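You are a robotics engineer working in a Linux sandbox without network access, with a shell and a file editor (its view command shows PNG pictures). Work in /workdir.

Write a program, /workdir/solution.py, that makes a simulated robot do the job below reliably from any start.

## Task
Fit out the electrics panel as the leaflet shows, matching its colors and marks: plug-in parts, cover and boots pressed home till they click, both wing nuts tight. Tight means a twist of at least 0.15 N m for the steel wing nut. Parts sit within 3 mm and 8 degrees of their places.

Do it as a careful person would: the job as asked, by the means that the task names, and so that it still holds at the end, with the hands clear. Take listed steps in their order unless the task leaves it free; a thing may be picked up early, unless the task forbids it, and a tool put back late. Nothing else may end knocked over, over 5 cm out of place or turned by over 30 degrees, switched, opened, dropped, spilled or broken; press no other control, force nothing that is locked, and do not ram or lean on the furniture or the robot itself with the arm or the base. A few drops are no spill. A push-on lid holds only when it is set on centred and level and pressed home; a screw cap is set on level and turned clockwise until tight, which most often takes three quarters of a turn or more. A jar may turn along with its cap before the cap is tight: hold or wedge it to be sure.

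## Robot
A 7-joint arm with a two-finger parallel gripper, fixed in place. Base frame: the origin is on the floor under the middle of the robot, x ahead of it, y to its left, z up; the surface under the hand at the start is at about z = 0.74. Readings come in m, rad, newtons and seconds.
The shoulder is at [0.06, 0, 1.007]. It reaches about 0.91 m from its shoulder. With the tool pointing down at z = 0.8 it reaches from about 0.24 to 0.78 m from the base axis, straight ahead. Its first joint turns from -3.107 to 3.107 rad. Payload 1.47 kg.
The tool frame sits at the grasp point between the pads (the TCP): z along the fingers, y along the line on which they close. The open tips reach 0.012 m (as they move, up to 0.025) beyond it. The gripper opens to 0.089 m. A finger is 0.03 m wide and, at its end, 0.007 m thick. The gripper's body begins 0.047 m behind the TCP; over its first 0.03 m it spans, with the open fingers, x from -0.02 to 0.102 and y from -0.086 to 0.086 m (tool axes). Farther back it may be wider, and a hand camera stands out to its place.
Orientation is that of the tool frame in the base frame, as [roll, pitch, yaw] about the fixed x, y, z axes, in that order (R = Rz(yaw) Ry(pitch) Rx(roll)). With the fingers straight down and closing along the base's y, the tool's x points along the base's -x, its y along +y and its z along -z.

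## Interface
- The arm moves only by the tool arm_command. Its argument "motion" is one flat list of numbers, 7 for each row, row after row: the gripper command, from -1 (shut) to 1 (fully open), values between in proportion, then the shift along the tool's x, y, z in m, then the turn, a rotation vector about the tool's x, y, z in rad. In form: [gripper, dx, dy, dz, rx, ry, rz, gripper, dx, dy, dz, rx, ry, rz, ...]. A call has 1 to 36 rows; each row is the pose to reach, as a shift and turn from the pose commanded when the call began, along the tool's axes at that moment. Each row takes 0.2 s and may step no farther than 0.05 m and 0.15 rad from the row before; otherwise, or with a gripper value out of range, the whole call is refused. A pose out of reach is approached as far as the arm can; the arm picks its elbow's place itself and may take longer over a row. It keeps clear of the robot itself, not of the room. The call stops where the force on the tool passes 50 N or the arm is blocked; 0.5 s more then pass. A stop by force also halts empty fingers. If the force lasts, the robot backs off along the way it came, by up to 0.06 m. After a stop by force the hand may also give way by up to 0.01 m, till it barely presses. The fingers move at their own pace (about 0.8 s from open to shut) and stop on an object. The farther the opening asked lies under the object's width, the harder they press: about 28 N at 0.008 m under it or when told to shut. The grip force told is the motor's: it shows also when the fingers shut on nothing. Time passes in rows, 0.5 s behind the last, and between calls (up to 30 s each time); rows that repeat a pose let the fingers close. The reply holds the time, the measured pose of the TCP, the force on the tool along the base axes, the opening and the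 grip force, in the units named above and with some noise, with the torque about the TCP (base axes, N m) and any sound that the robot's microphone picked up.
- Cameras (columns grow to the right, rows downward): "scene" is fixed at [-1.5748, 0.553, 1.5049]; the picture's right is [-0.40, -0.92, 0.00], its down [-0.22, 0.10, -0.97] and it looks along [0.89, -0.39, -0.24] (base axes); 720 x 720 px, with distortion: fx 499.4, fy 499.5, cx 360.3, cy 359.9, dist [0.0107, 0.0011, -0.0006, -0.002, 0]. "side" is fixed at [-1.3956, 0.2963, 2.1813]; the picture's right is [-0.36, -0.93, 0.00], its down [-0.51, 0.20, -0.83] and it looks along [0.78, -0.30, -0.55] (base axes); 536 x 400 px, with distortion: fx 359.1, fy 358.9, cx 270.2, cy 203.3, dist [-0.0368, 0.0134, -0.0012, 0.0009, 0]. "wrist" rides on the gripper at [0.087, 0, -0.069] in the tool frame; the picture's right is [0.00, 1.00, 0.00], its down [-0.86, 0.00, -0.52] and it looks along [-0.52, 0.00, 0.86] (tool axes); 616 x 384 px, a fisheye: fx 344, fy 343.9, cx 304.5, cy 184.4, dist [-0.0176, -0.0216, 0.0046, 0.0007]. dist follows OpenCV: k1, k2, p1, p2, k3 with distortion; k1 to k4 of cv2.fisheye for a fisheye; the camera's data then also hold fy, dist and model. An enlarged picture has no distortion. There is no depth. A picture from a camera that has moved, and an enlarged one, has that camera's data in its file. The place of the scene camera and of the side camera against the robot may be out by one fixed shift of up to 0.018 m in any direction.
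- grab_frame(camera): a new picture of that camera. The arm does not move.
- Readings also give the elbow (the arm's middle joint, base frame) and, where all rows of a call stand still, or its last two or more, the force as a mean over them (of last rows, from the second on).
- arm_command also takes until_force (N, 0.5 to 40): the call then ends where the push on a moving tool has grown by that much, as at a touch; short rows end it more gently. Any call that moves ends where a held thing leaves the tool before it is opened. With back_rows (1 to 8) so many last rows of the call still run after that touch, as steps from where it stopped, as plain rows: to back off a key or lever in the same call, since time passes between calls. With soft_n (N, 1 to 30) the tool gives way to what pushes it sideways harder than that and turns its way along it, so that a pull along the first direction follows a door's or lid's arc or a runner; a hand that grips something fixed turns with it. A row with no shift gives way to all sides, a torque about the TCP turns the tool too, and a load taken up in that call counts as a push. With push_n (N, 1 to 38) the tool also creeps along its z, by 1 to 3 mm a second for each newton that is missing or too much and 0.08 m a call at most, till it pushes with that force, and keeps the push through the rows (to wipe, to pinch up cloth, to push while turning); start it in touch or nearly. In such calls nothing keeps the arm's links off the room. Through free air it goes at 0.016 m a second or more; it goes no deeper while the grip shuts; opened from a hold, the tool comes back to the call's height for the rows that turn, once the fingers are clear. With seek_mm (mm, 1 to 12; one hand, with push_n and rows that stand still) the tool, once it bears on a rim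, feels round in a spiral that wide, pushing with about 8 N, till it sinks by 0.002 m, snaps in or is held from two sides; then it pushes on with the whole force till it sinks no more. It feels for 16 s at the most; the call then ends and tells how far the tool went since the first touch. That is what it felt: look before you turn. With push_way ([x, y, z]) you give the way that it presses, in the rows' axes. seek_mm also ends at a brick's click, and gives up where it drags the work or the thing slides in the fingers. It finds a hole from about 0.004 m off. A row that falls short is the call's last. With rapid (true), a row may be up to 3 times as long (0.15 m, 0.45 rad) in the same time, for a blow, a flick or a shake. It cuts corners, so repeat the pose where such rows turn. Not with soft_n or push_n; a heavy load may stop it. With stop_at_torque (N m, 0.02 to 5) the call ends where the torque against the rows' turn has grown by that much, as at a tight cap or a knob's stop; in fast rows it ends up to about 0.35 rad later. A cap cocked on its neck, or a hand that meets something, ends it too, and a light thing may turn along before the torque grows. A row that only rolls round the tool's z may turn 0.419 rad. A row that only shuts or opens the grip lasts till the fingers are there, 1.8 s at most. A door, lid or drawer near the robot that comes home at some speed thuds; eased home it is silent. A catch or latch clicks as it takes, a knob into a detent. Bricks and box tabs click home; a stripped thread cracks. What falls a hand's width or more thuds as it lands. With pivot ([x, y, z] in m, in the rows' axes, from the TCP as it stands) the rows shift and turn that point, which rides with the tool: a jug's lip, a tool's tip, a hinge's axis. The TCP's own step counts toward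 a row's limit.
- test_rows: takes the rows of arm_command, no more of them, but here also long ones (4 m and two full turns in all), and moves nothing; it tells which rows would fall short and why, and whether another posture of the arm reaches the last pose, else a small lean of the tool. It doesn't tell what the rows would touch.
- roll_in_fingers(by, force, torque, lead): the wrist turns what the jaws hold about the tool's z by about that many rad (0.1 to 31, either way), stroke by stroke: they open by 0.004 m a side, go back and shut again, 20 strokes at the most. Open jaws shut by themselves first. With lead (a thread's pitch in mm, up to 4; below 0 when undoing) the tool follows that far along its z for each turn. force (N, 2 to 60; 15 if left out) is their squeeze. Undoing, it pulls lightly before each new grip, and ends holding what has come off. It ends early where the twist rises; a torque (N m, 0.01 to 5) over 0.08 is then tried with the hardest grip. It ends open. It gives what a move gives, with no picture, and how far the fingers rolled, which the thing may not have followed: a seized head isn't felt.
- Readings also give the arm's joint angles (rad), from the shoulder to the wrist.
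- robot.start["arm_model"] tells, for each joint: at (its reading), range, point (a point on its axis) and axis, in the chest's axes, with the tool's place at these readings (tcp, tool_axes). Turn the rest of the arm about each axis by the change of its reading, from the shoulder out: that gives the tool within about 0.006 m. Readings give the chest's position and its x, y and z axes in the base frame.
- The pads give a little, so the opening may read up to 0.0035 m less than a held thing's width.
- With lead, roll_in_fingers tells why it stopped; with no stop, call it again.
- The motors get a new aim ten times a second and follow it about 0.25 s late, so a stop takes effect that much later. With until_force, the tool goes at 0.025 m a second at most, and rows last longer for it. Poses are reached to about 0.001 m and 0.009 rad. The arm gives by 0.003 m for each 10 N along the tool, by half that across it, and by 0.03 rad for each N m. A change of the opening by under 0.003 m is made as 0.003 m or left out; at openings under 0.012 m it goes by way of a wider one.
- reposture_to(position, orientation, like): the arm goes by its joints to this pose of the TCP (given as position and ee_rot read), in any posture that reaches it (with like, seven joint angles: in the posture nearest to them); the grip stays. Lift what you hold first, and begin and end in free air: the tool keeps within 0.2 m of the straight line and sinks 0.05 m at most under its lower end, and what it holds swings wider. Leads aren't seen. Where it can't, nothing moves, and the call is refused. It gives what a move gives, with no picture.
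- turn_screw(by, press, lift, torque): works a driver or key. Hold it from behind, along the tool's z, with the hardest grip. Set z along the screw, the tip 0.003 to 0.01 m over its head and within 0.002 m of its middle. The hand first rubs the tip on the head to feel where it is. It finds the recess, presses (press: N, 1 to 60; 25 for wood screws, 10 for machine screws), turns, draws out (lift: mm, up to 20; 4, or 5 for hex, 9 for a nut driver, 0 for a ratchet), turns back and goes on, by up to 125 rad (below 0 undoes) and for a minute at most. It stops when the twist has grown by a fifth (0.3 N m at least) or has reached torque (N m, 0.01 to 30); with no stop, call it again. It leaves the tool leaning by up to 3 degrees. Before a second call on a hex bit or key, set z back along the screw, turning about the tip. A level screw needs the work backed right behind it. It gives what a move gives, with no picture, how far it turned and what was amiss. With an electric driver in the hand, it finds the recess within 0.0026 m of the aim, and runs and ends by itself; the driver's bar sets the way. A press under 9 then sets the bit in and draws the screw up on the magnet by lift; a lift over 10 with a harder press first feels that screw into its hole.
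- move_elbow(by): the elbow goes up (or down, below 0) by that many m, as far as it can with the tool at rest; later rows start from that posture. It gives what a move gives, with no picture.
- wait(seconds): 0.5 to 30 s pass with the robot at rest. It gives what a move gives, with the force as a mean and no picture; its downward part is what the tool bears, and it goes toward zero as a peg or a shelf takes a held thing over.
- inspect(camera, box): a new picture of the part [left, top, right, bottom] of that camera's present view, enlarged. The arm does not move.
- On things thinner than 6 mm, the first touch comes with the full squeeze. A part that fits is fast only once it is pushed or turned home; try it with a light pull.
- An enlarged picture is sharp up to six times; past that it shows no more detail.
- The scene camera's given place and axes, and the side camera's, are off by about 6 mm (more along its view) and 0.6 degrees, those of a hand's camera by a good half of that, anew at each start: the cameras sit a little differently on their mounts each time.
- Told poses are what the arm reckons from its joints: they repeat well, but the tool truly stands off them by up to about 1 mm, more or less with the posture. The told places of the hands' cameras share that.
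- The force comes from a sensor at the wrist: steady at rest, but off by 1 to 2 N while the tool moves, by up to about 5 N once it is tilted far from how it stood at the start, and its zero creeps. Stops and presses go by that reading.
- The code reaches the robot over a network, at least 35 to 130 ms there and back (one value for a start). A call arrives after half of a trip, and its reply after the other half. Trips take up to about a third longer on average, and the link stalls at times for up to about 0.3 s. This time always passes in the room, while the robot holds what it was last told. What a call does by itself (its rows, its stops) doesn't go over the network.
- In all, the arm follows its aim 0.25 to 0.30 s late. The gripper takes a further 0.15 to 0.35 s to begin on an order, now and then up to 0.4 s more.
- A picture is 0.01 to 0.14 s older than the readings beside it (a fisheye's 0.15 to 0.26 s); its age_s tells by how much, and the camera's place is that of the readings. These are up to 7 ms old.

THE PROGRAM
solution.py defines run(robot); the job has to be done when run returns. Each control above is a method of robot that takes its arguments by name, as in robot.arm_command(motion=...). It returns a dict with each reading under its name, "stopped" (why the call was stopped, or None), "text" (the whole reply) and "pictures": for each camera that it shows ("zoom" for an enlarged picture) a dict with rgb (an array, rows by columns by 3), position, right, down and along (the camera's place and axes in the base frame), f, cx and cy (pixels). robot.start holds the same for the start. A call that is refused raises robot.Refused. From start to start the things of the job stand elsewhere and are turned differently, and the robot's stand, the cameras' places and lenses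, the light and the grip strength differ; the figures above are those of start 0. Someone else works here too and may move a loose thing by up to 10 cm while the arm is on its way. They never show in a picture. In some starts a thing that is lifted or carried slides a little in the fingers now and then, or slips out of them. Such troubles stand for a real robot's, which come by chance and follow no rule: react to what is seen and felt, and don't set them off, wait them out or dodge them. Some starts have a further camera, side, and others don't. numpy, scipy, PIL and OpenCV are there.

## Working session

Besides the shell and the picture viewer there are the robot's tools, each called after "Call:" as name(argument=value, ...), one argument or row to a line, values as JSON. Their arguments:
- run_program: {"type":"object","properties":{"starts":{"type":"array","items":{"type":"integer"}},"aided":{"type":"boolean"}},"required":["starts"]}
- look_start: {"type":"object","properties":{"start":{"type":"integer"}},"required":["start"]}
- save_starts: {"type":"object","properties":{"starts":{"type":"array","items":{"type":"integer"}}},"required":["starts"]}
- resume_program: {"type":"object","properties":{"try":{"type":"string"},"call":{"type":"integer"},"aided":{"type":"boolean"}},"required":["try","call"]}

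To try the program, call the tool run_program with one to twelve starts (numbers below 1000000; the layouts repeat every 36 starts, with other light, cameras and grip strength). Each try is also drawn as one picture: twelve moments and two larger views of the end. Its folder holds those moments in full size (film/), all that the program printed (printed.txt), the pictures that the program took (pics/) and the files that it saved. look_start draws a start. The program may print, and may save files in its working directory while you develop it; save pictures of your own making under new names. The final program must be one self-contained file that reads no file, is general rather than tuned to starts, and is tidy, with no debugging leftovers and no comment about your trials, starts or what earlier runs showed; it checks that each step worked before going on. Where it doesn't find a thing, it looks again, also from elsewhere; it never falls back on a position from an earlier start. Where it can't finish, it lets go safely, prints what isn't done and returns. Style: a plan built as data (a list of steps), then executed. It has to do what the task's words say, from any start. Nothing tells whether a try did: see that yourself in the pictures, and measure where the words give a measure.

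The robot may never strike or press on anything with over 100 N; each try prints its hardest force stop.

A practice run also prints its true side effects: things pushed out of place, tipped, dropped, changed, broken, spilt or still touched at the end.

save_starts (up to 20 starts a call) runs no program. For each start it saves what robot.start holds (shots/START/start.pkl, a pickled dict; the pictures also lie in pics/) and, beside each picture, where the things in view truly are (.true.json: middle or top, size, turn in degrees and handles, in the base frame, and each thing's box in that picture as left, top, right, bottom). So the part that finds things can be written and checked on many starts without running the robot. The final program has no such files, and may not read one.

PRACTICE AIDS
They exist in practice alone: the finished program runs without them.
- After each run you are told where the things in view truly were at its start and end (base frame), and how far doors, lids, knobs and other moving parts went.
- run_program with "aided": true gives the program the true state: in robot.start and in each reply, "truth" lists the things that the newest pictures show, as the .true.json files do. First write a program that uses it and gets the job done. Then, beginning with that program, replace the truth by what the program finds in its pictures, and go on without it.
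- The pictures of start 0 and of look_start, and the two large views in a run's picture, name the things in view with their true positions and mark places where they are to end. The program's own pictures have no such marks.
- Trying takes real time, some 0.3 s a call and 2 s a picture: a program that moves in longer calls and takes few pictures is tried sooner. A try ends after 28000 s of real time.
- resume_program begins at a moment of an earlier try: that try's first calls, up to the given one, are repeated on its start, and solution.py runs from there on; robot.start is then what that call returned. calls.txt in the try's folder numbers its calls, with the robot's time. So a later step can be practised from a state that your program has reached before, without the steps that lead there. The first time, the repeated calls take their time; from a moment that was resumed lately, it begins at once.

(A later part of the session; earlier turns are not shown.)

```bash
cd /workdir; cat src/30_vision.py src/35_search.py
```

```text
# ---------------------------------------------------------------- pictures

# Colours as shares of the table's, the spread of their hue and of their lightness, and how far shade deepens
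# and glare bleaches them.
PAINTS = {
    'slate': ((0.42, 0.48, 0.62), 0.035, 0.4, None), 'black': ((0.28, 0.29, 0.34), 0.035, 0.5, None),
    'white': ((1.15, 1.21, 1.38), 0.016, 0.3, None), 'metal': ((1.0, 1.06, 1.25), 0.018, 0.6, None),
    'clear': ((0.78, 0.81, 0.87), 0.011, 0.3, None), 'table': ((1.0, 1.0, 1.0), 0.008, 0.4, None),
    'rust': ((0.87, 0.37, 0.27), 0.035, 0.4, None), 'wood': ((0.82, 0.65, 0.47), 0.016, 0.5, None),
    'blue': ((0.33, 0.58, 1.17), 0.035, 0.6, (-0.2, 0.25)), 'red': ((1.05, 0.32, 0.34), 0.03, 0.6, (-0.2, 0.45)),
    'orange': ((1.14, 0.62, 0.19), 0.035, 0.5, (0, 0.2)), 'yellow': ((1.2, 1.1, 0.42), 0.022, 0.5, (-0.3, 0.25)),
    'beige': ((1.11, 0.96, 0.73), 0.012, 0.35, (-0.05, 0.2)), 'green': ((0.37, 0.92, 0.56), 0.04, 0.6, (-0.45, 0.3)),
}


def tone(rgb):
    total = rgb.sum(-1, keepdims=True) + 0.06
    return np.concatenate([(rgb[..., ::2] + 0.02) / total, np.log(total)], -1)


def table_tint(rgb):
    """The colour of the table, taken as the commonest of the warm, light ones in a picture."""
    pixels = rgb[::4, ::4].reshape(-1, 3).astype(np.float32)
    warmth = pixels[:, 1] - pixels[:, 2] + 0.2 * pixels.sum(1)
    return np.median(pixels[warmth >= np.percentile(warmth, 70)], axis=0)


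def camera_pose(picture):
    T = shift(np.asarray(picture['position']) * 1000)
    T[:3, :3] = Rotation.from_matrix(np.column_stack([picture[axis] for axis in ('right', 'down', 'along')])).as_matrix()
    return T


class View:
    """An undistorted picture with the pose of the camera that took it."""

    def __init__(self, picture, mount=np.eye(4), cover=(), tint=None):
        self.rgb = np.asarray(picture['rgb'], np.uint8)
        self.tint = tint if tint is not None else table_tint(self.rgb)
        self.told = camera_pose(picture)
        self.focal, self.centre = picture['f'], np.array([picture['cx'], picture['cy']])
        self.cover = list(cover)
        self.layers = {}
        self.lines = np.full((*self.rgb.shape[:2], 2), 100, np.uint8)
        self.remount(mount)

    def remount(self, mount):
        self.pose = self.told @ mount
        self.eye = self.pose[:3, 3]

    def project(self, points):
        local = (points - self.eye) @ self.pose[:3, :3]
        return local[..., :2] / np.maximum(local[..., 2:], 1.0) * self.focal + self.centre

    def rays(self, pixels):
        flat = (np.asarray(pixels, float) - self.centre) / self.focal
        return np.concatenate([flat, np.ones_like(flat[..., :1])], -1) @ self.pose[:3, :3].T

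    def ground(self, pixels, height):
        rays = self.rays(pixels)
        return self.eye + rays * ((height - self.eye[2]) / np.minimum(rays[..., 2:], -1e-3))

    def scale(self, point):
        """Pixels to the millimetre at a point."""
        return self.focal / max((point - self.eye) @ self.pose[:3, 2], 1.0)

    def holds(self, pixels, border=2):
        size = np.array(self.rgb.shape[1::-1])
        return ((pixels > border) & (pixels < size - 1 - border)).all(-1)

    def slopes(self, pixels, blur):
        """Colour gradients at some pixels; the root evens them out between dark and bright things."""
        blur = 2 ** (round(2 * np.log2(np.clip(blur, 1, 12))) / 2)
        stride = round(blur / 1.25)
        if blur not in self.layers:
            soft = cv2.GaussianBlur(16 * np.sqrt(self.rgb + np.float32(8)), (0, 0), blur)
            self.layers[blur] = [np.rint(cv2.Sobel(soft, cv2.CV_32F, *d)[::stride, ::stride] * 16 * blur).astype(np.int16)
                                 for d in ((1, 0), (0, 1))]
        return [sample(layer, pixels / stride) / np.float32(128) for layer in self.layers[blur]]

    def likeness(self, paint):
        """How near each pixel comes to a paint, from 0 to 250."""
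        if paint not in self.layers:
            colour, hue, light, gloss = PAINTS[paint]
            pure = tone(np.array(colour))
            glare = (tone(np.array(PAINTS['white'][0])) - pure) * (1, 1, 0)
            root = np.linalg.cholesky(np.linalg.inv(np.diag([hue, hue, light]) ** 2 + np.outer(glare, glare) * 0.2 ** 2)).T / 2
            off, glare = cv2.transform(self.tones(), np.column_stack([root, -root @ pure])), np.float32(root @ glare)
            if gloss:
                off -= np.clip(off @ glare / (glare @ glare), *gloss)[..., None] * glare
            self.layers[paint] = np.rint(250 / (1 + cv2.transform(off * off, np.ones((1, 3)))) ** 2).astype(np.uint8)
        return self.layers[paint]

    def tones(self):
        if 'tone' not in self.layers:
            self.layers['tone'] = tone(cv2.GaussianBlur(self.rgb / np.float32(self.tint), (0, 0), 1.0)).astype(np.float16)
        return self.layers['tone'].astype(np.float32)

    def contrast(self, pixels, normals, blur):
        """Strength of the edges that cross the normals at these pixels."""
        dx, dy = self.slopes(pixels, blur)
        nx, ny = normals[..., :1].astype(np.float32), normals[..., 1:].astype(np.float32)
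        across, along = (np.sqrt(np.einsum('...i,...i', v, v)) for v in (dx * nx + dy * ny, dy * nx - dx * ny))
        return np.maximum(across - 1.5 * along, 0)

    def busyness(self, scale):
        """How near each pixel is to edges that no known thing accounts for, from 0 to 250."""
        if 'busy' not in self.layers:
            pixels = np.dstack(np.meshgrid(*(np.arange(0, size, 2) for size in self.rgb.shape[1::-1])))
            strength = sum((slope ** 2).sum(-1) for slope in self.slopes(pixels, 0.5 * scale))
            fresh = strength / (strength + 30) * (self.lines[::2, ::2] == 100).all(-1)
            near = np.clip(cv2.GaussianBlur(np.float32(fresh), (0, 0), 1.5 * scale) / 0.3, 0, 1)
            self.layers['busy'] = cv2.resize(np.uint8(250 * near ** 2), self.rgb.shape[1::-1])
        return self.layers['busy']

    def discount(self, shape, T, others=()):
        """Notes where a known thing's edges run, so that they don't speak for another."""
        points, pixels, normals, _ = self.edges(shape, T, others)
        for point, pixel, (x, y) in zip(points, pixels, normals):
            scale = self.scale(point)
            ends = np.rint(pixel + np.outer((1, -1), (y, -x)) * scale * shape.step / 2).astype(int).tolist()
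            cv2.line(self.lines, *ends, (200 * x * x, 100 + 200 * x * y), int(min(2 * scale, 4 + scale)) + 1)

    def novelty(self, pixels, normals):
        x, y = normals.T
        alike = np.einsum('...i,...i', sample(self.lines, pixels) / 100 - 1, np.column_stack([x * x - y * y, 2 * x * y]))
        return 1 - 0.75 * np.clip(alike, 0, 1) ** 4

    def edges(self, shape, T, others=()):
        points, along, outer = shape.outline(T, self.eye, [*self.cover, *others])
        pixels = self.project(points)
        tangent = unit(self.project(points + 0.1 * along) - pixels)
        keep = self.holds(pixels, 4)
        return points[keep], pixels[keep], (tangent[:, ::-1] * (1, -1))[keep], outer[keep]


def sample(image, pixels):
    flat = np.asarray(pixels, np.float32).reshape(-1, 2)
    count = len(flat)
    flat = np.resize(flat, (count // 1024 + 1, 1024, 2))
    values = cv2.remap(image, flat, None, cv2.INTER_LINEAR, borderMode=cv2.BORDER_REPLICATE)
    return values.reshape(-1, *image.shape[2:])[:count].reshape(pixels.shape[:-1] + image.shape[2:])


def match_edges(view, shape, T, reach, others=()):
    """Pairs the model's edges with the picture's: points, lever rows (mm to mm), offsets and weights."""
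    points, pixels, normals, outer = view.edges(shape, T, others)
    if not len(points):
        return np.zeros((0, 3)), np.zeros((0, 3)), np.zeros(0), np.zeros(0)
    scale = view.scale(points.mean(0))
    width = max(reach * scale, 2.0)
    steps = np.linspace(-width, width, 21)
    line = pixels[:, None] + normals[:, None] * steps[:, None]
    strength = view.contrast(line, normals[:, None], width / 6)
    peak = (strength[:, 1:-1] >= strength[:, :-2]) & (strength[:, 1:-1] > strength[:, 2:])
    merit = peak * np.sqrt(strength[:, 1:-1]) * np.exp(-1.2 * (steps[1:-1] / width) ** 2)
    rows, best = np.arange(len(points)), merit.argmax(1) + 1
    before, at, after = (strength[rows, best + k] for k in (-1, 0, 1))
    offset = steps[best] + 0.5 * (after - before) / np.maximum(2 * at - before - after, 1e-6) * width / 10
    weight = (merit.max(1) > 0) * at ** 2 / (at ** 2 + 25) * np.where(outer, 1.0, 0.6)
    local = (points - view.eye) @ view.pose[:3, :3]
    rows = np.column_stack([normals, -(normals * local[:, :2]).sum(1) / local[:, 2]])
    rows = rows * view.focal / local[:, 2:] / scale @ view.pose[:3, :3].T
    return points, rows, np.clip(offset, -width, width) / scale, weight


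def robust_step(rows, offsets, weights, reach, prior, drift):
    """Least squares that drops outliers; the prior pulls the unknowns toward -drift."""
    step = np.zeros(rows.shape[1])
    for limit in (1.2, 0.8, 0.6, 0.5):
        trust = weights * np.maximum(1 - ((offsets - rows @ step) / (limit * reach)) ** 2, 0) ** 2
        trust /= (0.3 + 0.5 * reach) ** 2
        step = np.linalg.solve(rows.T @ (rows * trust[:, None]) + prior,
                               rows.T @ (trust * offsets) - prior @ drift)
    return step


def fit(shape, T, views, slack, reaches=(3, 2, 1, 0.6, 0.4), others=(), axes=np.eye(3)):
    """Moves a pose until its edges lie on those in the views.

    The slack tells how far it may shift (mm) along and turn (degrees) about the given axes.
    """
    prior = np.diag(1 / (np.array(slack) * [1, 1, 1, DEG, DEG, DEG]) ** 2)
    drift = np.zeros(6)
    for reach in reaches:
        middle = carry(T, shape.middle)
        points, rows, offsets, weights = joined([match_edges(v, shape, T, reach, others) for v in views])
        rows = np.hstack([rows @ axes, cross(points - middle, rows) @ axes])
        step = robust_step(rows, offsets, weights, reach, prior, drift)
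        drift += step
        T = shift(middle + axes @ step[:3]) @ spin(axes @ step[3:]) @ shift(-middle) @ T
    return T


def fit_mount(sightings, mount, T, reaches):
    """Finds how the camera sits on its mount together with the pose of the panel.

    A sighting is a view, a shape, its pose (None for the panel's) and, if known, where the view itself shows it.
    """
    prior = np.diag(1 / np.array([50, 50, 50, 0.002, 0.002, 1, 8, 8, 8, 0.02, 0.02, 0.02]) ** 2)
    for reach in reaches:
        blocks = []
        for view, shape, held, shown in sightings:
            view.remount(mount)
            pose = T if held is None else held
            near = pose if shown is None else view.pose @ shown
            points, rows, offsets, weights = match_edges(view, shape, near, reach if shown is None else 1.0)
            offsets = offsets + (rows * (points - carry(pose @ inverse(near), points))).sum(1)
            axes = view.pose[:3, :3]
            panel = np.hstack([rows, cross(points - T[:3, 3], rows)]) * (held is None)
            camera = -np.hstack([rows @ axes, cross(points - view.eye, rows) @ axes])
            blocks.append((np.hstack([panel, camera]), offsets, weights))
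        drift = np.r_[0, 0, 0, cross(Z, T[:3, 2])[:2], 0, mount[:3, 3], rotvec(mount)]
        step = robust_step(*joined(blocks), reach, prior, drift)
        T = shift(T[:3, 3] + step[:3]) @ spin(step[3:6]) @ shift(-T[:3, 3]) @ T
        mount = mount @ shift(step[6:9]) @ spin(step[9:])
    for view, *_ in sightings:
        view.remount(mount)
    return mount, T


def agreement(kind, T, view, blur, others=(), offsets=np.zeros((1, 2)), most=400):
    """How well a view shows a thing's edges and its paints at each pixel offset, and how much of it is in view."""
    points, pixels, normals, outer = (a[::1 + len(a) // most] for a in view.edges(kind.shape, T, others))
    spots, weights, paints = kind.shape.faces(T, view.eye, [*view.cover, *others])
    spots = view.project(spots)
    weights = weights * view.holds(spots)
    if len(points) < 5 or not weights.any():
        return np.zeros((2, len(offsets))), 0.0
    pixels = pixels + offsets[:, None]
    strength = view.contrast(pixels, normals, blur * view.scale(points.mean(0))) ** 2
    support = strength / (strength + kind.edge ** 2) * view.novelty(pixels, normals)
    shares = np.where(outer, 1.0, 0.4)[:, None] * (normals @ np.linalg.eigh(normals.T @ normals)[1]) ** 2
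    edges = np.sqrt((support @ shares.sum(1) / shares.sum()) * (support @ shares / (shares.sum(0) + 1e-9)).min(1))
    colours = sum(sample(view.likeness(paint), spots[paints == paint] + offsets[:, None]) @ weights[paints == paint]
                  for paint in set(paints))
    return np.array([edges, colours / 250 / weights.sum()]), weights.sum()


def rating(kind, T, views, others=(), play=0.8):
    """How well the views agree with a thing at this pose, from 0 to 1; each view may be off by some play."""
    total, weight = np.zeros(2), 1e-6
    for view in views:
        steps = np.linspace(-play, play, 5) * view.scale(T[:3, 3])
        shares, seen = agreement(kind, T, view, 0.3, others, np.array(list(itertools.product(steps, steps))), 200)
        total, weight = total + seen * shares[:, shares[0].argmax()], weight + seen
    return total[0] / weight * np.sqrt(total[1] / weight)


def exposure(shape, T, views, others):
    """Falls from 1 toward 0 where most of a thing would be hidden, or outside the picture, in all views."""
    shares = [0.0]
    for view in views:
        points, weights, _ = shape.faces(T, view.eye, others)
        shares.append(weights @ view.holds(view.project(points)) / shape.faces(T, view.eye)[1].sum())
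    return min(1.0, 1.6 * max(shares))


def ranked(rated):
    return sorted(rated, key=lambda item: -item[0])


def slide(kind, T, view, moves, blur, others=(), most=70):
    """A pose shifted by that one of the moves at which a view agrees with it best, and how well it does."""
    middle = carry(T, kind.shape.middle)
    edges, colours = agreement(kind, T, view, blur, others, view.project(middle + moves) - view.project(middle), most)[0]
    merits = edges * np.sqrt(colours)
    return merits.max(), shift(moves[merits.argmax()]) @ T


def lattice(reach, grain, T=np.eye(4)):
    """Shifts in the plane of a frame's x and y."""
    steps = np.arange(-(reach // grain), reach // grain + 1) * grain
    return np.array([(x, y, 0) for x in steps for y in steps]) @ T[:3, :3].T


def sweep(kind, view, ground, reach, others=()):
    """The likeliest rough poses of a thing on a patch of ground, with their odds: a few usual ones and one of each odd sort."""
    grain = kind.shape.radius / 11
    moves, found = lattice(reach, grain, ground), collections.defaultdict(list)
    for index, rest in enumerate(kind.rests):
        turns = kind.turns if abs(rest[2, 2]) > 0.99 else 1
        for yaw in np.arange(0, 360 / turns, 12 if turns < 12 else 360):
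            T = ground @ spin(yaw * DEG * Z) @ rest
            found[index if index >= kind.usual else 0].append(slide(kind, T, view, moves, 0.7 * grain, others))
    return [(0.8 if odd else 1.0, T) for odd, poses in found.items() for _, T in ranked(poses)[:1 if odd else 3]]


def tumble(kind, first, second, point, reach, others):
    """The likeliest poses of a thing near a point, however it may lean; the second view tells how far off it is."""
    grain, found = kind.shape.radius / 9, []
    attitudes = [spin(2.4 * k * Z) @ spin(np.arccos(1 - k / 70) * Y) @ spin(roll * DEG * Z)
                 for k in range(141) for roll in np.arange(0, 360 / max(kind.turns, kind.guises), 18)]
    moves = lattice(reach, grain, first.pose)
    outlines = [slide(kind, shift(point) @ R @ shift(-kind.shape.middle), first, moves, 0.7 * grain) for R in attitudes]
    for merit, T in ranked(outlines)[:40]:
        depths = np.outer(np.arange(-30, 30, grain), unit(carry(T, kind.shape.middle) - first.eye))
        other, T = slide(kind, T, second, depths, 0.7 * grain)
        found.append((merit * other, T))
    reaches = np.geomspace(2 * grain, 0.6, 6)
    return [fit(kind.shape, T, [first, second], (6, 6, 6, 10, 10, 10), reaches, others) for _, T in ranked(found)[:6]]


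def align(kind, T, view, reach, others=()):
    """Shifts a pose on the level to where a view agrees with it best."""
    return slide(kind, T, view, lattice(reach, reach / 12.5), reach / 16, others, 200)[1]


def settle(kind, T, views, others=(), loose=1.0):
    """Fits a rough pose of a lying thing to the views."""
    grain = kind.shape.radius / 11
    reaches = np.geomspace(2 * grain, max(0.5, 1.2 / max(view.scale(T[:3, 3]) for view in views)), 5)
    tilt = loose if len(kind.rests) > 1 else 0.1
    return fit(kind.shape, T, views, (10, 10, 0.3 * loose, tilt, tilt, 15), reaches, others)


def blobs(kind, view, height, count, others=()):
    """Places where a view has most of a kind's chief paint outside other things, with how much."""
    scale = view.scale(view.ground(np.array(view.rgb.shape[1::-1]) / 2, height))
    size = 0.7 * scale * np.sqrt(np.ptp(carry(kind.rests[0], kind.shape.hull)[:, :2], axis=0).prod())
    paint = view.likeness(kind.paint).copy()
    if kind.shape.radius < 20:
        paint = cv2.multiply(paint, view.busyness(scale), scale=1 / 250)
    for shape, T in others:
        corners = np.clip(view.project(carry(T, shape.hull)), -9000, 9000)
        cv2.fillConvexPoly(paint, cv2.convexHull(corners.astype(np.int32)), 0)
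    shrink = min(1.0, 12 / size)
    paint, bare = (cv2.resize(image / np.float32(250), None, fx=shrink, fy=shrink, interpolation=cv2.INTER_AREA)
                   for image in (paint, view.likeness('table')))
    size *= shrink
    merit = cv2.GaussianBlur(paint, (0, 0), 0.35 * size) - 0.7 * cv2.GaussianBlur(paint, (0, 0), size)
    rows, columns = np.nonzero((merit == ndimage.maximum_filter(merit, int(1.5 * size))) & (merit > 0.04))
    best = np.argsort(-merit[rows, columns])[:count]
    rows, columns = rows[best], columns[best]
    points = view.ground((np.column_stack([columns, rows]) + 0.5) / shrink - 0.5, height)
    return list(zip(merit[rows, columns], points, cv2.GaussianBlur(bare, (0, 0), 1.3 * size)[rows, columns]))


def find_leaflet(panel, views):
    """The leaflet's pose: where its foot parts white paper from bare table, behind the panel."""
    grid = np.array(list(itertools.product(range(260, 380, 6), range(-180, 181, 8))))
    along = np.linspace(-205, 205, 11)
    paper = [(-93, y, 6) for y in along] + [(-96 + h / 2, y, h) for y in (-205, 205) for h in range(15, 90, 15)]
    table = [(-102, y, 0) for y in along] + [(x, y, 0) for y in (-220, 220) for x in range(-96, -66, 6)]
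    best = (0.0, None)
    for yaw in np.arange(-15, 16, 2) * DEG:
        total = seen = 0
        for view, (paint, spots) in itertools.product(views, (('metal', paper), ('table', table))):
            pixels = view.project(carry(panel, carry(spin(yaw * Z), spots) + np.c_[grid, 0 * grid[:, 0]][:, None]))
            inside = view.holds(pixels)
            total, seen = total + (sample(view.likeness(paint), pixels) * inside).sum(1, float), seen + inside.sum(1)
        merit = total / (seen + 5)
        if merit.max() > best[0]:
            best = merit.max(), panel @ shift(*grid[merit.argmax()], 0) @ spin(yaw * Z)
    return best[1]
```

```bash
cd /workdir; cat src/50_bench.py
```

```text
# ---------------------------------------------------------------- what is where

SURE, LIKELY, FAINT, GLIMPSE = 0.4, 0.33, 0.26, 0.19


class Thing:
    def __init__(self, name, pose=None):
        self.name, self.kind, self.pose = name, KINDS[name], pose
        self.shape, self.fixed, self.handled, self.jammed = self.kind.shape, False, False, False
        self.last, self.haunts, self.guesses, self.enough = None, [], [], SURE

    def lose(self):
        if self.pose is not None:
            self.last, self.haunts, self.pose = self.pose, [self.middle()], None

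    def middle(self):
        return carry(self.pose, self.shape.middle)


class Bench:
    """The things on the table, and the looking that keeps track of them."""

    def __init__(self, arm):
        self.arm, self.tint = arm, None
        self.panel = Thing('panel')
        self.panel.fixed = True
        self.things = [self.panel]

    def known(self, *without):
        return [thing for thing in self.things if thing.pose is not None and thing not in without]

    def named(self, name):
        return next(thing for thing in self.things if thing.name == name)

    def others(self, *without):
        return [(thing.shape, thing.pose) for thing in self.known(*without)]

    def table(self):
        return TABLE if self.panel.pose is None else self.panel.pose[2, 3]

    def obstacles(self, *without):
        top = (np.array([[0, 0, self.table() - 100]]), np.eye(3)[None], np.array([[2000, 2000, 100]]))
        return joined([top, self.clutter(*without)]) if self.known(*without) else top

    def clutter(self, *without):
        """Boxes round the things, with some room to spare sideways: more for loose ones than for fitted ones."""
        things = self.known(*without)
        centres, axes, halves = joined([moved(thing.shape.cases, thing.pose) for thing in things])
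        spare = np.concatenate([[1.0 if thing.fixed else 2.0] * len(thing.shape.corners) for thing in things])
        return centres, axes, halves + spare[:, None] * (np.abs(axes[:, 2]) < 0.95)

    def view(self, points, margin):
        arm = self.arm
        picture = arm.picture(points, margin)
        return View(picture, arm.mount, [(hand_shape(round(arm.gap)), arm.pose)], self.tint)

    def face(self, point, distance, side, tilt):
        """Brings the camera to look at a point from one side, or from as near to that as the arm can."""
        obstacles = self.obstacles()
        tries = [(turn, tip) for turn in (0, 25, -25, 50, -50, 90, -90, 150) for tip in (0, -15, 15, -30, 30, -45, -60, -80)]
        for turn, tip in sorted(tries, key=lambda t: abs(t[0]) * (0.3 + np.sin(tilt)) + abs(t[1]) * 1.5):
            towards, slant = side + turn * DEG, tilt + tip * DEG
            T = hand_pose((0, 0, 0), towards, 20 * DEG - slant)
            T[:3, 3] = point + distance * (level(towards) * np.sin(slant) + Z * np.cos(slant)) - carry(T, LENS[:3, 3])
            if abs(slant) > 56 * DEG or clearance(moved(hand_boxes(89), T), obstacles, horizon=16)[0] < 15:
                continue
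            if self.arm.chain.reaches(T):
                try:
                    return self.arm.travel(T, obstacles)
                except Trouble:
                    continue
        raise Trouble('the camera cannot get there')

    def find_panel(self):
        kind = self.panel.kind
        for angle in (20, 60, -25, 105, -70):
            point = 520 * level(angle * DEG) + TABLE * Z
            self.face(point, 560, angle * DEG, 0)
            view = self.view(point, 300)
            rough = [T for _, spot, _ in blobs(KINDS['ignition unit'], view, TABLE + DECK, 3)
                     for _, T in sweep(kind, view, shift(spot - DECK * Z), 110)[:2]]
            rated = ranked((rating(kind, T, [view]), T) for T in (settle(kind, T, [view]) for T in rough))
            if rated and rated[0][0] > 0.45:
                T = rated[0][1]
                self.panel.pose = frame(level(heading(T[:3, 0])), Z, T[:3, 3])
                return
        raise Trouble('the panel is nowhere to be seen')

    def calibrate(self):
        """Measures the panel's place and the camera's seat from four sides."""
        arm, views, fingers = self.arm, [], []
        centre, ahead = carry(self.panel.pose, (0, 0, 15)), heading(self.panel.pose[:3, 0])
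        for side, tilt in ((115, 38), (0, 0), (0, 35), (-115, 38)):
            self.face(centre, 380, ahead + side * DEG, tilt * DEG)
            views.append(self.view(centre, 140))
        self.face(carry(self.panel.pose, (60, -330, 0)), 300, ahead, 0)
        for gap in (24, 70):
            arm.grip(gap)
            view = self.view(carry(arm.pose, (0, 0, 5)), gap / 2 + 18)
            view.cover = []
            fingers.append((view, hand_shape(round(arm.gap, 1)), arm.pose, None))
        self.measure(views, fingers)

    def measure(self, views, fingers):
        kind, mount, T = self.panel.kind, self.arm.mount, self.panel.pose
        for _ in range(2):
            shown = [fit(PANEL, align(kind, T, view, 28), [view], (8, 8, 8, 2, 2, 2), (5, 4, 3, 2, 1.5, 1)) for view in views]
            sightings = [(view, PANEL, None, inverse(view.pose) @ pose) for view, pose in zip(views, shown)]
            mount, T = fit_mount(sightings, mount, T, (40, 10, 3))
        mount, T = fit_mount([(view, PANEL, None, None) for view in views] + fingers, mount, T, (3, 2, 1.5, 1, 0.7, 0.5))
        if min(rating(kind, T, [view]) for view in views) < 0.55:
            raise Trouble('the panel could not be measured')
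        self.arm.mount, self.panel.pose = mount, T

    def floor(self, thing, point):
        """The height of what a thing would lie on at a point."""
        if thing.shape.radius > 60 and not thing.handled:
            rest = self.named('rest').pose
            on_rest = rest is None or np.linalg.norm(carry(rest, (-30, 0, 0))[:2] - point[:2]) < 50
            return self.table() + RIB * (on_rest and thing.name in ('pad', 'bar'))
        bearers = [other for other in self.known(thing) if other.fixed or other.name in ('rest', 'rack', 'cradle')]
        centres, axes, halves = joined([moved(other.shape.cases, other.pose) for other in bearers])
        local = np.einsum('kij,ki->kj', axes, np.c_[point[:2] - centres[:, :2], np.zeros(len(centres))])
        tops = centres[:, 2] + (np.abs(axes[:, 2]) * halves).sum(1)
        broad = (halves * (np.abs(axes[:, 2]) < 0.95)).max(1) > 4
        return tops[broad & (np.abs(local) < halves).all(1)].max(initial=self.table())

    def landing(self, thing, eye, point):
        """Where the line of sight to a point first meets a thing lying on what is there."""
        rise = point[2] - self.floor(thing, np.zeros(3))
        for height in np.arange(105, 0, -3) if thing.handled else ():
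            spot = point + (eye - point) * height / (eye - point)[2]
            if self.floor(thing, spot) + rise > spot[2]:
                return spot
        return point

    def grounded(self, thing):
        """A thing's pose, set level and exactly on what it lies on if its measured one is near to that."""
        middle, T = thing.middle(), thing.kind.levelled(thing.pose)
        square = apart(T, thing.pose)[1] < 9 * DEG
        T = T if square else thing.pose
        foot = T[:3, 3] if thing.kind.firm and T[2, 2] > 0.98 else min(carry(T, thing.shape.hull), key=lambda point: point[2])
        sunk = self.floor(thing, middle if square else foot) - foot[2]
        return shift(sunk * Z) @ T if -4 < sunk < (8 if thing.shape.radius > 60 and not thing.handled else 3) else T

    def grounds(self, thing, point):
        """What a thing near a point may lie on: each level that is there, and a ramp where it can lean on a low edge."""
        ways = np.array([X, Y, -X, -Y]) @ self.panel.pose[:3, :3].T
        floors = np.array([self.floor(thing, point + 8 * way) for way in ways]).round(1)
        grounds = [shift(*point[:2], floor) for floor in set(floors)]
        if 3 < np.ptp(floors) < 8:
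            uphill = unit((floors - floors.min()) @ ways)
            grounds.append(shift(*point[:2], floors.max() - 2) @ spin(24 * DEG * cross(uphill, Z)))
        return grounds

    def guess(self, thing, view, views, point, reach):
        """The likeliest pose of a thing near a point, with its rating; one that may have fallen may lean in any way."""
        kind, others = thing.kind, self.others(thing)
        views = [v for v in views if v is view or v.holds(v.project(point), -thing.shape.radius * v.scale(point) / 2)]
        poses = [(odds, settle(kind, T, views, others, 5.0 if len(views) > 1 else 0.5))
                 for ground in self.grounds(thing, point) for odds, T in sweep(kind, view, ground, reach, others)]
        rated = ranked((odds * self.credit(thing, T, views), T) for odds, T in poses)
        for second in [v for v in views if v is not view and thing.handled and rated[0][0] < 0.5][:1]:
            rated += [(0.8 * self.credit(thing, T, views), T) for T in tumble(kind, view, second, point, reach, others)]
        return ranked(rated)[0]

    def places(self, thing, views, count):
        """The places, so many on the panel and so many off it, where the views show most of a thing's paint."""
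        kind, places = thing.kind, []
        top = self.floor(thing, np.zeros(3)) + carry(kind.rests[0], kind.shape.hull)[:, 2].max() * 0.8
        masks = [(other.shape, other.pose) for other in self.known(thing, self.panel)
                 if not thing.handled or other.kind.paint == kind.paint or other.shape.radius < 20]
        masks += [] if thing.handled else [(SOCKET_ROW, self.panel.pose)]
        spots = [(merit * (1 - np.abs(view.project(point) / view.rgb.shape[0] - 0.5).max() ** 4 * 8), point, bare, view)
                 for view in views for merit, point, bare in blobs(kind, view, top, 20, masks)]
        for _, point, bare, view in ranked(spots):
            x, y, _ = carry(inverse(self.panel.pose), point)
            inside = abs(x) < 108 and abs(y - 3) < 162
            near = any(np.linalg.norm(point - other) < 0.8 * kind.shape.radius for other, _ in places)
            if (inside or bare > 0.2) and not near and sum(inside == where for _, where in places) < count:
                places.append((point, inside))
                yield self.landing(thing, view.eye, point), view

    def candidates(self, thing, views, count, wanted=1):
        """Rated poses of a thing at the likely places, till there are as many plain sightings as are wanted."""
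        found, plain = [], []
        for point, view in self.places(thing, views, count):
            merit, T = self.guess(thing, view, views, point, 0.75 * thing.shape.radius)
            found.append((merit, T))
            if merit > 0.56 and not self.clashes(thing, T) and all(apart(T, other)[0] > 30 for other in plain):
                plain.append(T)
            if len(plain) == wanted:
                break
        return found

    def take_stock(self, things, views):
        """Finds things in the views, giving each place to the sort that fits it best; tells which are in doubt."""
        sorts, sure = {thing.name: thing for thing in things}, []
        found = [(merit, T, name) for name, sort in sorts.items() for merit, T in
                 self.candidates(sort, views, 3 if sort.shape.radius > 30 else 8, sum(t.name == name for t in things))]
        for merit, T, name in ranked(found):
            thing = next((thing for thing in things if thing.name == name and thing.pose is None), None)
            if thing and merit > 0.18 and not self.clashes(thing, T):
                thing.pose = T
                sure += [thing] * int(merit > SURE)
        return [thing for thing in things if thing not in sure]

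    def clashes(self, thing, T):
        """Whether a thing at this pose would lie deep inside another."""
        core, depth = moved(thing.shape.cases, T), max(4.5, thing.shape.radius / 4)
        return any(clearance(core, moved(other.shape.cases, other.pose))[0] < -depth
                   or np.linalg.norm(other.middle() - carry(T, thing.shape.middle)) < 5 for other in self.known(thing))

    def credit(self, thing, T, views):
        """A pose's rating, lowered where it is mostly hidden or may be just a printed mark of the thing's colour."""
        kind, others = thing.kind, self.others(thing)
        marks = np.vstack([carry(other.pose, other.shape.spots[0][other.shape.spots[3] == kind.paint])
                           for other in self.known(thing) if other.fixed and other.kind.paint != kind.paint])
        body = carry(T, kind.shape.spots[0][kind.shape.spots[3] == kind.paint].mean(0))
        printed = (np.linalg.norm((marks - body) * (1, 1, 0.15), axis=1) < 5.6).any()
        return rating(kind, T, views, others) * exposure(kind.shape, T, views, others) * (0.6 if printed else 1.0)

    def overlook(self):
        """Pictures of the whole table from above."""
        views = []
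        for k, y in enumerate((-440, -220, 0, 220, 440)):
            for x in (-120, 130)[::1 if k % 2 else -1]:
                point = carry(self.panel.pose, (x, y, 0))
                self.face(point, 520, heading(point), 0)
                views.append(self.view(point, 165))
                views[-1].discount(PANEL, self.panel.pose)
        return views

    def survey(self, groups):
        """Finds all things, one group after the other, and looks closely at those in doubt."""
        views, doubtful = self.overlook(), []
        self.tint = np.median([view.tint for view in views], axis=0)
        for view in views:
            view.tint = self.tint
        self.things = [self.panel, Thing('leaflet', find_leaflet(self.panel.pose, views)), Thing('rest')]
        for names in groups:
            self.things += [Thing(name) for name in names]
            doubtful += self.take_stock(self.things[-len(names):], views)
            if 'bar' in names:
                self.infer_rest()
        for thing in doubtful:
            with contextlib.suppress(Trouble):
                self.locate(thing)

    def infer_rest(self):
        """The wooden rest is mostly hidden, but the pad and the bar on it tell where it is."""
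        pad, bar = self.named('pad').pose, self.named('bar').pose
        if pad is None or bar is None:
            raise Trouble('the pad and the bar are not to be seen')
        side = np.sign(pad[:3, 1] @ (pad - bar)[:3, 3])
        self.named('rest').pose = frame(level(heading(side * pad[:3, 1])), Z, np.r_[pad[:2, 3], self.table()])

    def refine(self, thing, T, views):
        """The rating and pose of the best fit near a pose, among those that look alike."""
        kind, others = thing.kind, self.others(thing)
        rough = fit(kind.shape, T, views, (6, 6, 6, 10, 10, 10), (6, 4, 3, 2, 1), others)
        starts = [(pose, (3, 3, 3, 8, 8, 8), 0.0) for pose in (T, *kind.lookalikes(rough))]
        starts += [(kind.levelled(pose), (3, 3, 3, 0.1, 0.1, 8), 0.05) for pose, _, _ in starts]
        poses = [(fit(kind.shape, T, views, slack, (3, 2, 1.4, 1, 0.6, 0.4), others), bonus) for T, slack, bonus in starts]
        return ranked((self.credit(thing, T, views) + bonus, T) for T, bonus in poses)[0]

    def examine(self, thing):
        """Looks at a thing closely from two sides, measures its pose and rates it."""
        middle, radius = thing.middle(), thing.shape.radius
        lying = abs(thing.pose[2, 2]) < 0.7
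        side, views = heading(thing.pose[:3, 2] if lying else middle), []
        turn = 100 * DEG * np.sign(np.sin(heading(middle) - side) + 1e-9)
        for towards in (side, side + turn):
            self.face(middle, 190 + 1.5 * radius, towards, 32 * DEG)
            views.append(self.view(middle, radius + 10))
            views[-1].discount(PANEL, self.panel.pose)
        merit, thing.pose = self.refine(thing, thing.pose, views)
        if merit < 0.6:
            other = self.refine(thing, self.guess(thing, views[0], views, middle, 0.7 * radius)[1], views)
            merit, thing.pose = other if other[0] > merit + 0.06 else (merit, thing.pose)
        thing.pose = self.grounded(thing)
        return merit

    def search(self, thing, point):
        """Candidates for a thing round a point."""
        views = []
        for turn in (-70, 70):
            self.face(point, 450, heading(point) + turn * DEG, 14 * DEG)
            views.append(self.view(point, 135 + thing.shape.radius))
            views[-1].discount(PANEL, self.panel.pose)
        return [self.guess(thing, views[0], views, point, thing.shape.radius)] + self.candidates(thing, views, 6, 2)

    def leads(self, thing):
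        """Poses worth a close look: where a thing was, near there, and then anywhere on the table."""
        if thing.last is not None:
            yield thing.last
        for point in thing.haunts + [None]:
            found = self.candidates(thing, self.overlook(), 10, 3) if point is None \
                else self.search(thing, np.r_[point[:2], self.floor(thing, point)])
            yield from [T for merit, T in ranked(found) if merit > 0.18 and not self.clashes(thing, T)][:3]

    def locate(self, thing):
        """Makes sure of where a thing lies, settling for a faint likeness only when there is no better one."""
        thing.lose()
        seen = []
        for T in self.leads(thing):
            if any(apart(T, other)[0] < 3 and apart(T, other)[1] < 0.3 for _, other in seen):
                continue
            thing.pose = T
            merit = self.examine(thing)
            seen.append((merit, thing.pose))
            expected = T is thing.last and np.linalg.norm(thing.middle() - carry(T, thing.shape.middle)) < 5
            if merit > (thing.enough if expected else max(thing.enough, LIKELY) if T is thing.last else SURE):
                return
            thing.pose = None
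        faint = [(merit * 0.7 ** sum(apart(T, old)[0] < 10 for old in thing.guesses), merit, T)
                 for merit, T in seen if merit > FAINT]
        if not faint:
            raise Trouble(f'the {thing.name} is nowhere to be seen')
        _, merit, thing.pose = ranked(faint)[0]
        thing.guesses.append(thing.pose)
        thing.enough = 0.85 * merit
```

```bash
cd /workdir; cat src/55_planner.py
```

```text
# ---------------------------------------------------------------- choosing grips

PLAY, RELEASE, HOVER, GRAZE = 4.5, 3.5, 35.0, 1.1
FINGERINGS = [(0, 0), *itertools.product((42, 62, 88), (1, -1))]


@functools.lru_cache(maxsize=64)
def jaw_boxes(width, play):
    """The room that the hand takes while it shuts on a part or lets go of it."""
    return joined([hand_boxes(width), hand_boxes(width + 2 * play)])


def way_up(T):
    """The way up that keeps within the plane of the pads."""
    return unit(Z - T[2, 1] * T[:3, 1])


class Spot:
    """A pose of a part, and how well the hand gets at it there with each grip."""

    def __init__(self, chain, kind, pose, obstacles, play, anchor):
        self.chain, self.pose, self.obstacles, self.play, self.anchor = chain, pose, obstacles, play, anchor
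        self.grips, costs, axes = kind.grips
        upward = pose[2, :3] @ axes
        lean, roll = np.arccos(np.clip(-upward[:, 2], -1, 1)) / DEG, np.arcsin(np.clip(abs(upward[:, 1]), 0, 1)) / DEG
        sight = np.arcsin(upward @ unit((87, 0, -90))) / DEG
        self.effort = costs / 2 + (lean / 55) ** 2 + (roll / 18) ** 2 + (np.maximum(30 - sight, 0) / 22) ** 2
        self.effort[(lean > 76) | (roll > 28) | (sight < 8)] = np.inf
        self.tightness = functools.lru_cache(maxsize=None)(self._tightness)
        self.reaches = functools.lru_cache(maxsize=None)(self._reaches)

    def _tightness(self, index):
        grip = self.grips[index]
        T = self.pose @ grip.base
        room = clearance(moved(jaw_boxes(grip.width, self.play), T), self.obstacles, grip.shifts[0] @ T[:3, :3].T)
        return np.where(room > 0.4, 1 / (np.abs(room) + 0.5) - 0.22, np.inf)

    def _reaches(self, index, offset):
        T = self.pose @ self.grips[index].base @ shift(self.grips[index].shifts[0][offset])
        return self.chain.reaches(T, shift(1.3 * HOVER * way_up(T)) @ T)


Move = collections.namedtuple('Move', 'cost hold width spot')
Drag = collections.namedtuple('Drag', 'hand gap way')
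NO_MOVE = Move(np.inf, None, None, None)


def link(start, ends, bound=np.inf):
    """The best hold that serves both where a part lies and at one of the spots where it is wanted."""
    best = NO_MOVE._replace(cost=bound)
    efforts = np.array([start.effort + end.effort for end in ends])
    for which, index in zip(*np.unravel_index(np.argsort(efforts, axis=None), efforts.shape)):
        if efforts[which, index] >= best.cost:
            break
        grip, end = start.grips[index], ends[which]
        shifts, poorness = grip.shifts
        if not len(shifts) or np.isinf(end.tightness(index)).all():
            continue
        costs = efforts[which, index] + poorness + start.tightness(index) + end.tightness(index)
        offset = costs.argmin()
        if costs[offset] < best.cost and start.reaches(index, offset) and end.reaches(index, offset):
            best = Move(costs[offset], grip.base @ shift(shifts[offset]), grip.width, end)
    return best if best.spot else NO_MOVE


class Planner:
    """Finds the next move of a part toward its place, by way of halts where one grip won't do."""

    def __init__(self, bench):
        self.bench, self.chance, self.whim = bench, np.random.default_rng(0), 0.0

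    def spots(self, thing, poses, play=PLAY, anchor=None):
        """Spots at these poses; the fingertips may graze what is below them, and a whim makes retries differ."""
        obstacles = moved(self.bench.obstacles(thing), shift(-GRAZE * Z))
        spots = [Spot(self.bench.arm.chain, thing.kind, T, obstacles, play, anchor) for T in poses]
        for spot in spots:
            spot.effort += self.whim * self.chance.random(len(spot.effort))
        return spots

    def seats(self, thing, pose, anchor):
        """The spots at which a part is let go in its seat; some parts need their firm grip there."""
        kind = thing.kind
        spots = self.spots(thing, kind.twins(pose)[:8], RELEASE, anchor)
        for spot in spots if kind.firm else ():
            spot.effort[[grip.width != kind.firm or grip.turn != 0 for grip in spot.grips]] = np.inf
        return spots

    def vacant(self, thing, T, *without):
        """Whether nothing is in the way of a part at this pose."""
        boxes = moved(thing.shape.cases, raised(T, 1.2))
        return all(clearance(boxes, moved(other.shape.cases, other.pose), horizon=9)[0] > (-0.6 if other.fixed else 8)
                   for other in self.bench.known(thing, *without))

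    def laid(self, thing, places, anchor=None, rests=None):
        """Spots at which a part lies steadily at these places."""
        kind = thing.kind
        poses = [place @ T for place in places for rest in rests or kind.rests[:kind.steady] for T in kind.twins(rest)[:2]]
        return self.spots(thing, [T for T in poses if self.vacant(thing, T)], anchor=anchor)

    def tops(self, names, turns=12):
        """Places on top of fitted parts."""
        return [other.pose @ shift(other.shape.hull[:, 2].max() * Z) @ spin(2 * np.pi * k / turns * Z)
                for other in self.bench.known() if other.fixed and other.name in names for k in range(turns)]

    def corners(self):
        """Places where a fuse lies across a corner, so that the fingers can reach below it."""
        blocks = [(self.bench.panel.pose @ shift(-62, -59.5, DECK), 27.7, 117)]
        blocks += [(place, 49, 77) for place in self.tops(['ignition unit'], 1)]
        return [T @ shift(x, y, 0) @ spin(heading(np.sign([-y, x])) * Z) @ shift(0, 9.4, 0)
                for T, length, width in blocks for x, y in rectangle(0, 0, length, width)]

    def clearings(self, thing, count=3):
        """Places on the table with the most room round them."""
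        bench = self.bench
        points = [carry(bench.panel.pose, (x, y, 0)) for x in range(-140, 141, 20) for y in range(-420, 421, 20)]
        points = np.array([(x, y, bench.table()) for x, y, _ in points if 350 < np.hypot(x, y) < 660])
        probe = (np.array([[0, 0, 50.0]]), np.eye(3)[None], np.array([[1, 1, 48.0]]))
        room, places = clearance(probe, bench.clutter(thing), points, horizon=200.0), []
        for _ in range(count):
            point = points[room.argmax()]
            places += [shift(point) @ spin(k * 30 * DEG * Z) for k in range(12)]
            room[np.linalg.norm(points - point, axis=1) < 120] = 0
        return places

    def perches(self, thing):
        """Raised spots at which a small part can be taken with a leaning hand."""
        if thing.name.endswith('fuse'):
            places = self.corners()
        else:
            places = self.tops(['relay', 'ignition unit'] if thing.name == 'wing nut' else ['ignition unit'])
        return self.laid(thing, places if thing.shape.radius < 35 else [], self.bench.panel)

    def floors(self, thing):
        return self.laid(thing, self.clearings(thing))

    def stands(self, thing):
        """Spots at which a part stands upright, ready for its firm grip."""
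        if thing.name == 'wing nut':
            return self.laid(thing, self.tops(['relay', 'ignition unit']), self.bench.panel, UPRIGHT)[::2]
        rack = self.bench.named('rack')
        poses = [T for k in range(6) for T in thing.kind.twins(rack.pose @ shift(0, 30 * (k - 2.5), RACK_TOP))]
        return self.spots(thing, [T for T in poses if self.vacant(thing, T, rack)], anchor=rack)

    def toward(self, thing, start, goals):
        """The move to one of the goals, or to a halt from which the next move gets there."""
        best = link(start, goals)
        cost = best.cost
        for halts in (self.perches, self.floors) if cost > 4.5 else ():
            rough = [((start.effort + halt.effort).min() + min((halt.effort + goal.effort).min() for goal in goals), halt)
                     for halt in halts(thing)]
            for least, halt in sorted(rough, key=lambda item: item[0]):
                if least + 2 >= cost:
                    break
                first = link(start, [halt], cost - 2)
                total = 2 + first.cost + (link(halt, goals, cost - 2 - first.cost).cost if first.spot else 0)
                if total < cost:
                    best, cost = first, total
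            if best.spot:
                break
        return best

    def next_move(self, thing, goals):
        start, = self.spots(thing, [thing.pose])
        move = link(start, goals) if thing.kind.firm else self.toward(thing, start, goals)
        if thing.kind.firm and not move.spot:
            onward = [(link(stand, goals).cost, stand) for stand in self.stands(thing)]
            for cost, stand in onward:
                stand.effort += cost - min(cost for cost, _ in onward) if cost < np.inf else cost
            move = self.toward(thing, start, [stand for _, stand in onward]) if onward else move
        return move if move.spot else self.aside(thing)

    def aside(self, thing):
        """The move to a clearing or, where the jaws can't take a part safely, a drag to where they can."""
        start, = self.spots(thing, [thing.pose])
        move = link(start, self.floors(thing), 7.0)
        move = move if move.spot else next(self.drags(thing), None) or link(start, self.floors(thing))
        if move is NO_MOVE:
            thing.enough = SURE
            raise Trouble(f'there is no way to grip the {thing.name}')
        return move

    def ways(self, thing, obstacles):
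        """Ways to slide a part into the open: short and free ones first, with a little chance so that retries differ."""
        bench, ways = self.bench, []
        foot, ahead = carry(thing.pose, thing.shape.hull)[:, 2].min(), heading(bench.panel.pose[:3, 0])
        centres, axes, halves = moved(thing.shape.cases, thing.pose)
        core = (centres, axes, np.maximum(halves - 3, 0.1))
        for length, angle in itertools.product((20, 35, 50, 70, 95, 125), range(0, 360, 15)):
            way = length * level(ahead + angle * DEG)
            room = clearance(core, obstacles, np.linspace(0 * way, way, length // 4))
            end = np.r_[(thing.middle() + way)[:2], bench.floor(thing, thing.middle() + way)]
            if room.min() > min(-2.2, room[0] - 1) and end[2] < foot + 3:
                spot, = self.spots(thing, [frame(level(heading(thing.pose[:3, 0])), Z, end) @ thing.kind.rests[0]], PLAY + 2)
                toppling = abs(unit(way) @ thing.pose[:3, 1]) * bool(thing.kind.firm)
                ways.append((30 * min(room.min(), 1) + 40 * toppling - 10 * (foot - end[2]) - length
                             - 30 * link(spot, [spot], 6.0).cost + 25 * self.chance.random(), way))
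        return [way for merit, way in ranked(ways) if merit > -np.inf]

    def drags(self, thing):
        """Ways to move a part with a fingertip: from behind it if there is room, or else from on top."""
        obstacles, hull = self.bench.obstacles(thing), carry(thing.pose, thing.shape.hull)
        body, top = moved(thing.shape.cases, thing.pose), hull[hull[:, 2] > hull[:, 2].max() - 1].mean(0)
        floors = [self.bench.table() + height for height in (1.5, 7.5) if hull[:, 2].min() - 3 < self.bench.table() + height < top[2] - 2]
        ways = self.ways(thing, obstacles)
        for way, floor in itertools.product(ways, floors):
            for T, gap in self.fingerings(np.r_[thing.middle()[:2], floor], way):
                steps = np.outer(np.arange(thing.shape.radius + 24), -unit(way))
                gaps = clearance(moved(hand_boxes(gap), T), body, steps)
                if gaps.min() < -1.5 and gaps[-1] > 2.5:
                    back = steps[np.flatnonzero(gaps <= 2.5)[-1] + 1]
                    yield from self.sweeps(shift(back) @ T, gap, way + 3 * unit(way), obstacles, 0)
        for way in ways:
            for T, gap in self.fingerings(top - unit(way) * np.ptp(hull @ unit(way)) / 8, way):
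                yield from self.sweeps(T, gap, way, obstacles, 5)

    def fingerings(self, point, way):
        """Poses of the hand with one fingertip, or both shut, at a point; broadside to a way first."""
        ahead = heading(self.bench.panel.pose[:3, 0])
        faces = [start + turn * DEG for start in (heading(way), ahead) for turn in (90, -90, 0, 180)] + [heading(point)]
        for lean, face, (gap, finger) in itertools.product((0, 20, 35, 50), faces, FINGERINGS):
            yield hand_pose(point, face, lean * DEG) @ shift(14 * bool(lean), finger * (gap / 2 + 3), -fingertip(gap)), gap

    def sweeps(self, T, gap, way, obstacles, dip):
        """The drag that begins at or just beside a pose of the hand, if there is room for it."""
        path = np.linspace(0 * way, way, 2 + int(np.linalg.norm(way) / 6))
        offsets = np.outer((0, 1.5, -1.5, 3, -3, 4.5, -4.5), T[:3, 1])
        room = clearance(moved(hand_boxes(gap), T), obstacles, (offsets[:, None] + path).reshape(-1, 3), 1.4)
        room = room.reshape(len(offsets), -1).min(1).round(1)
        T = shift(offsets[room.argmax()]) @ T
        if room.max() > 0.7 and self.bench.arm.chain.reaches(T, raised(T, HOVER), shift(way) @ T):
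            yield Drag(raised(T, -dip), gap, way)
```

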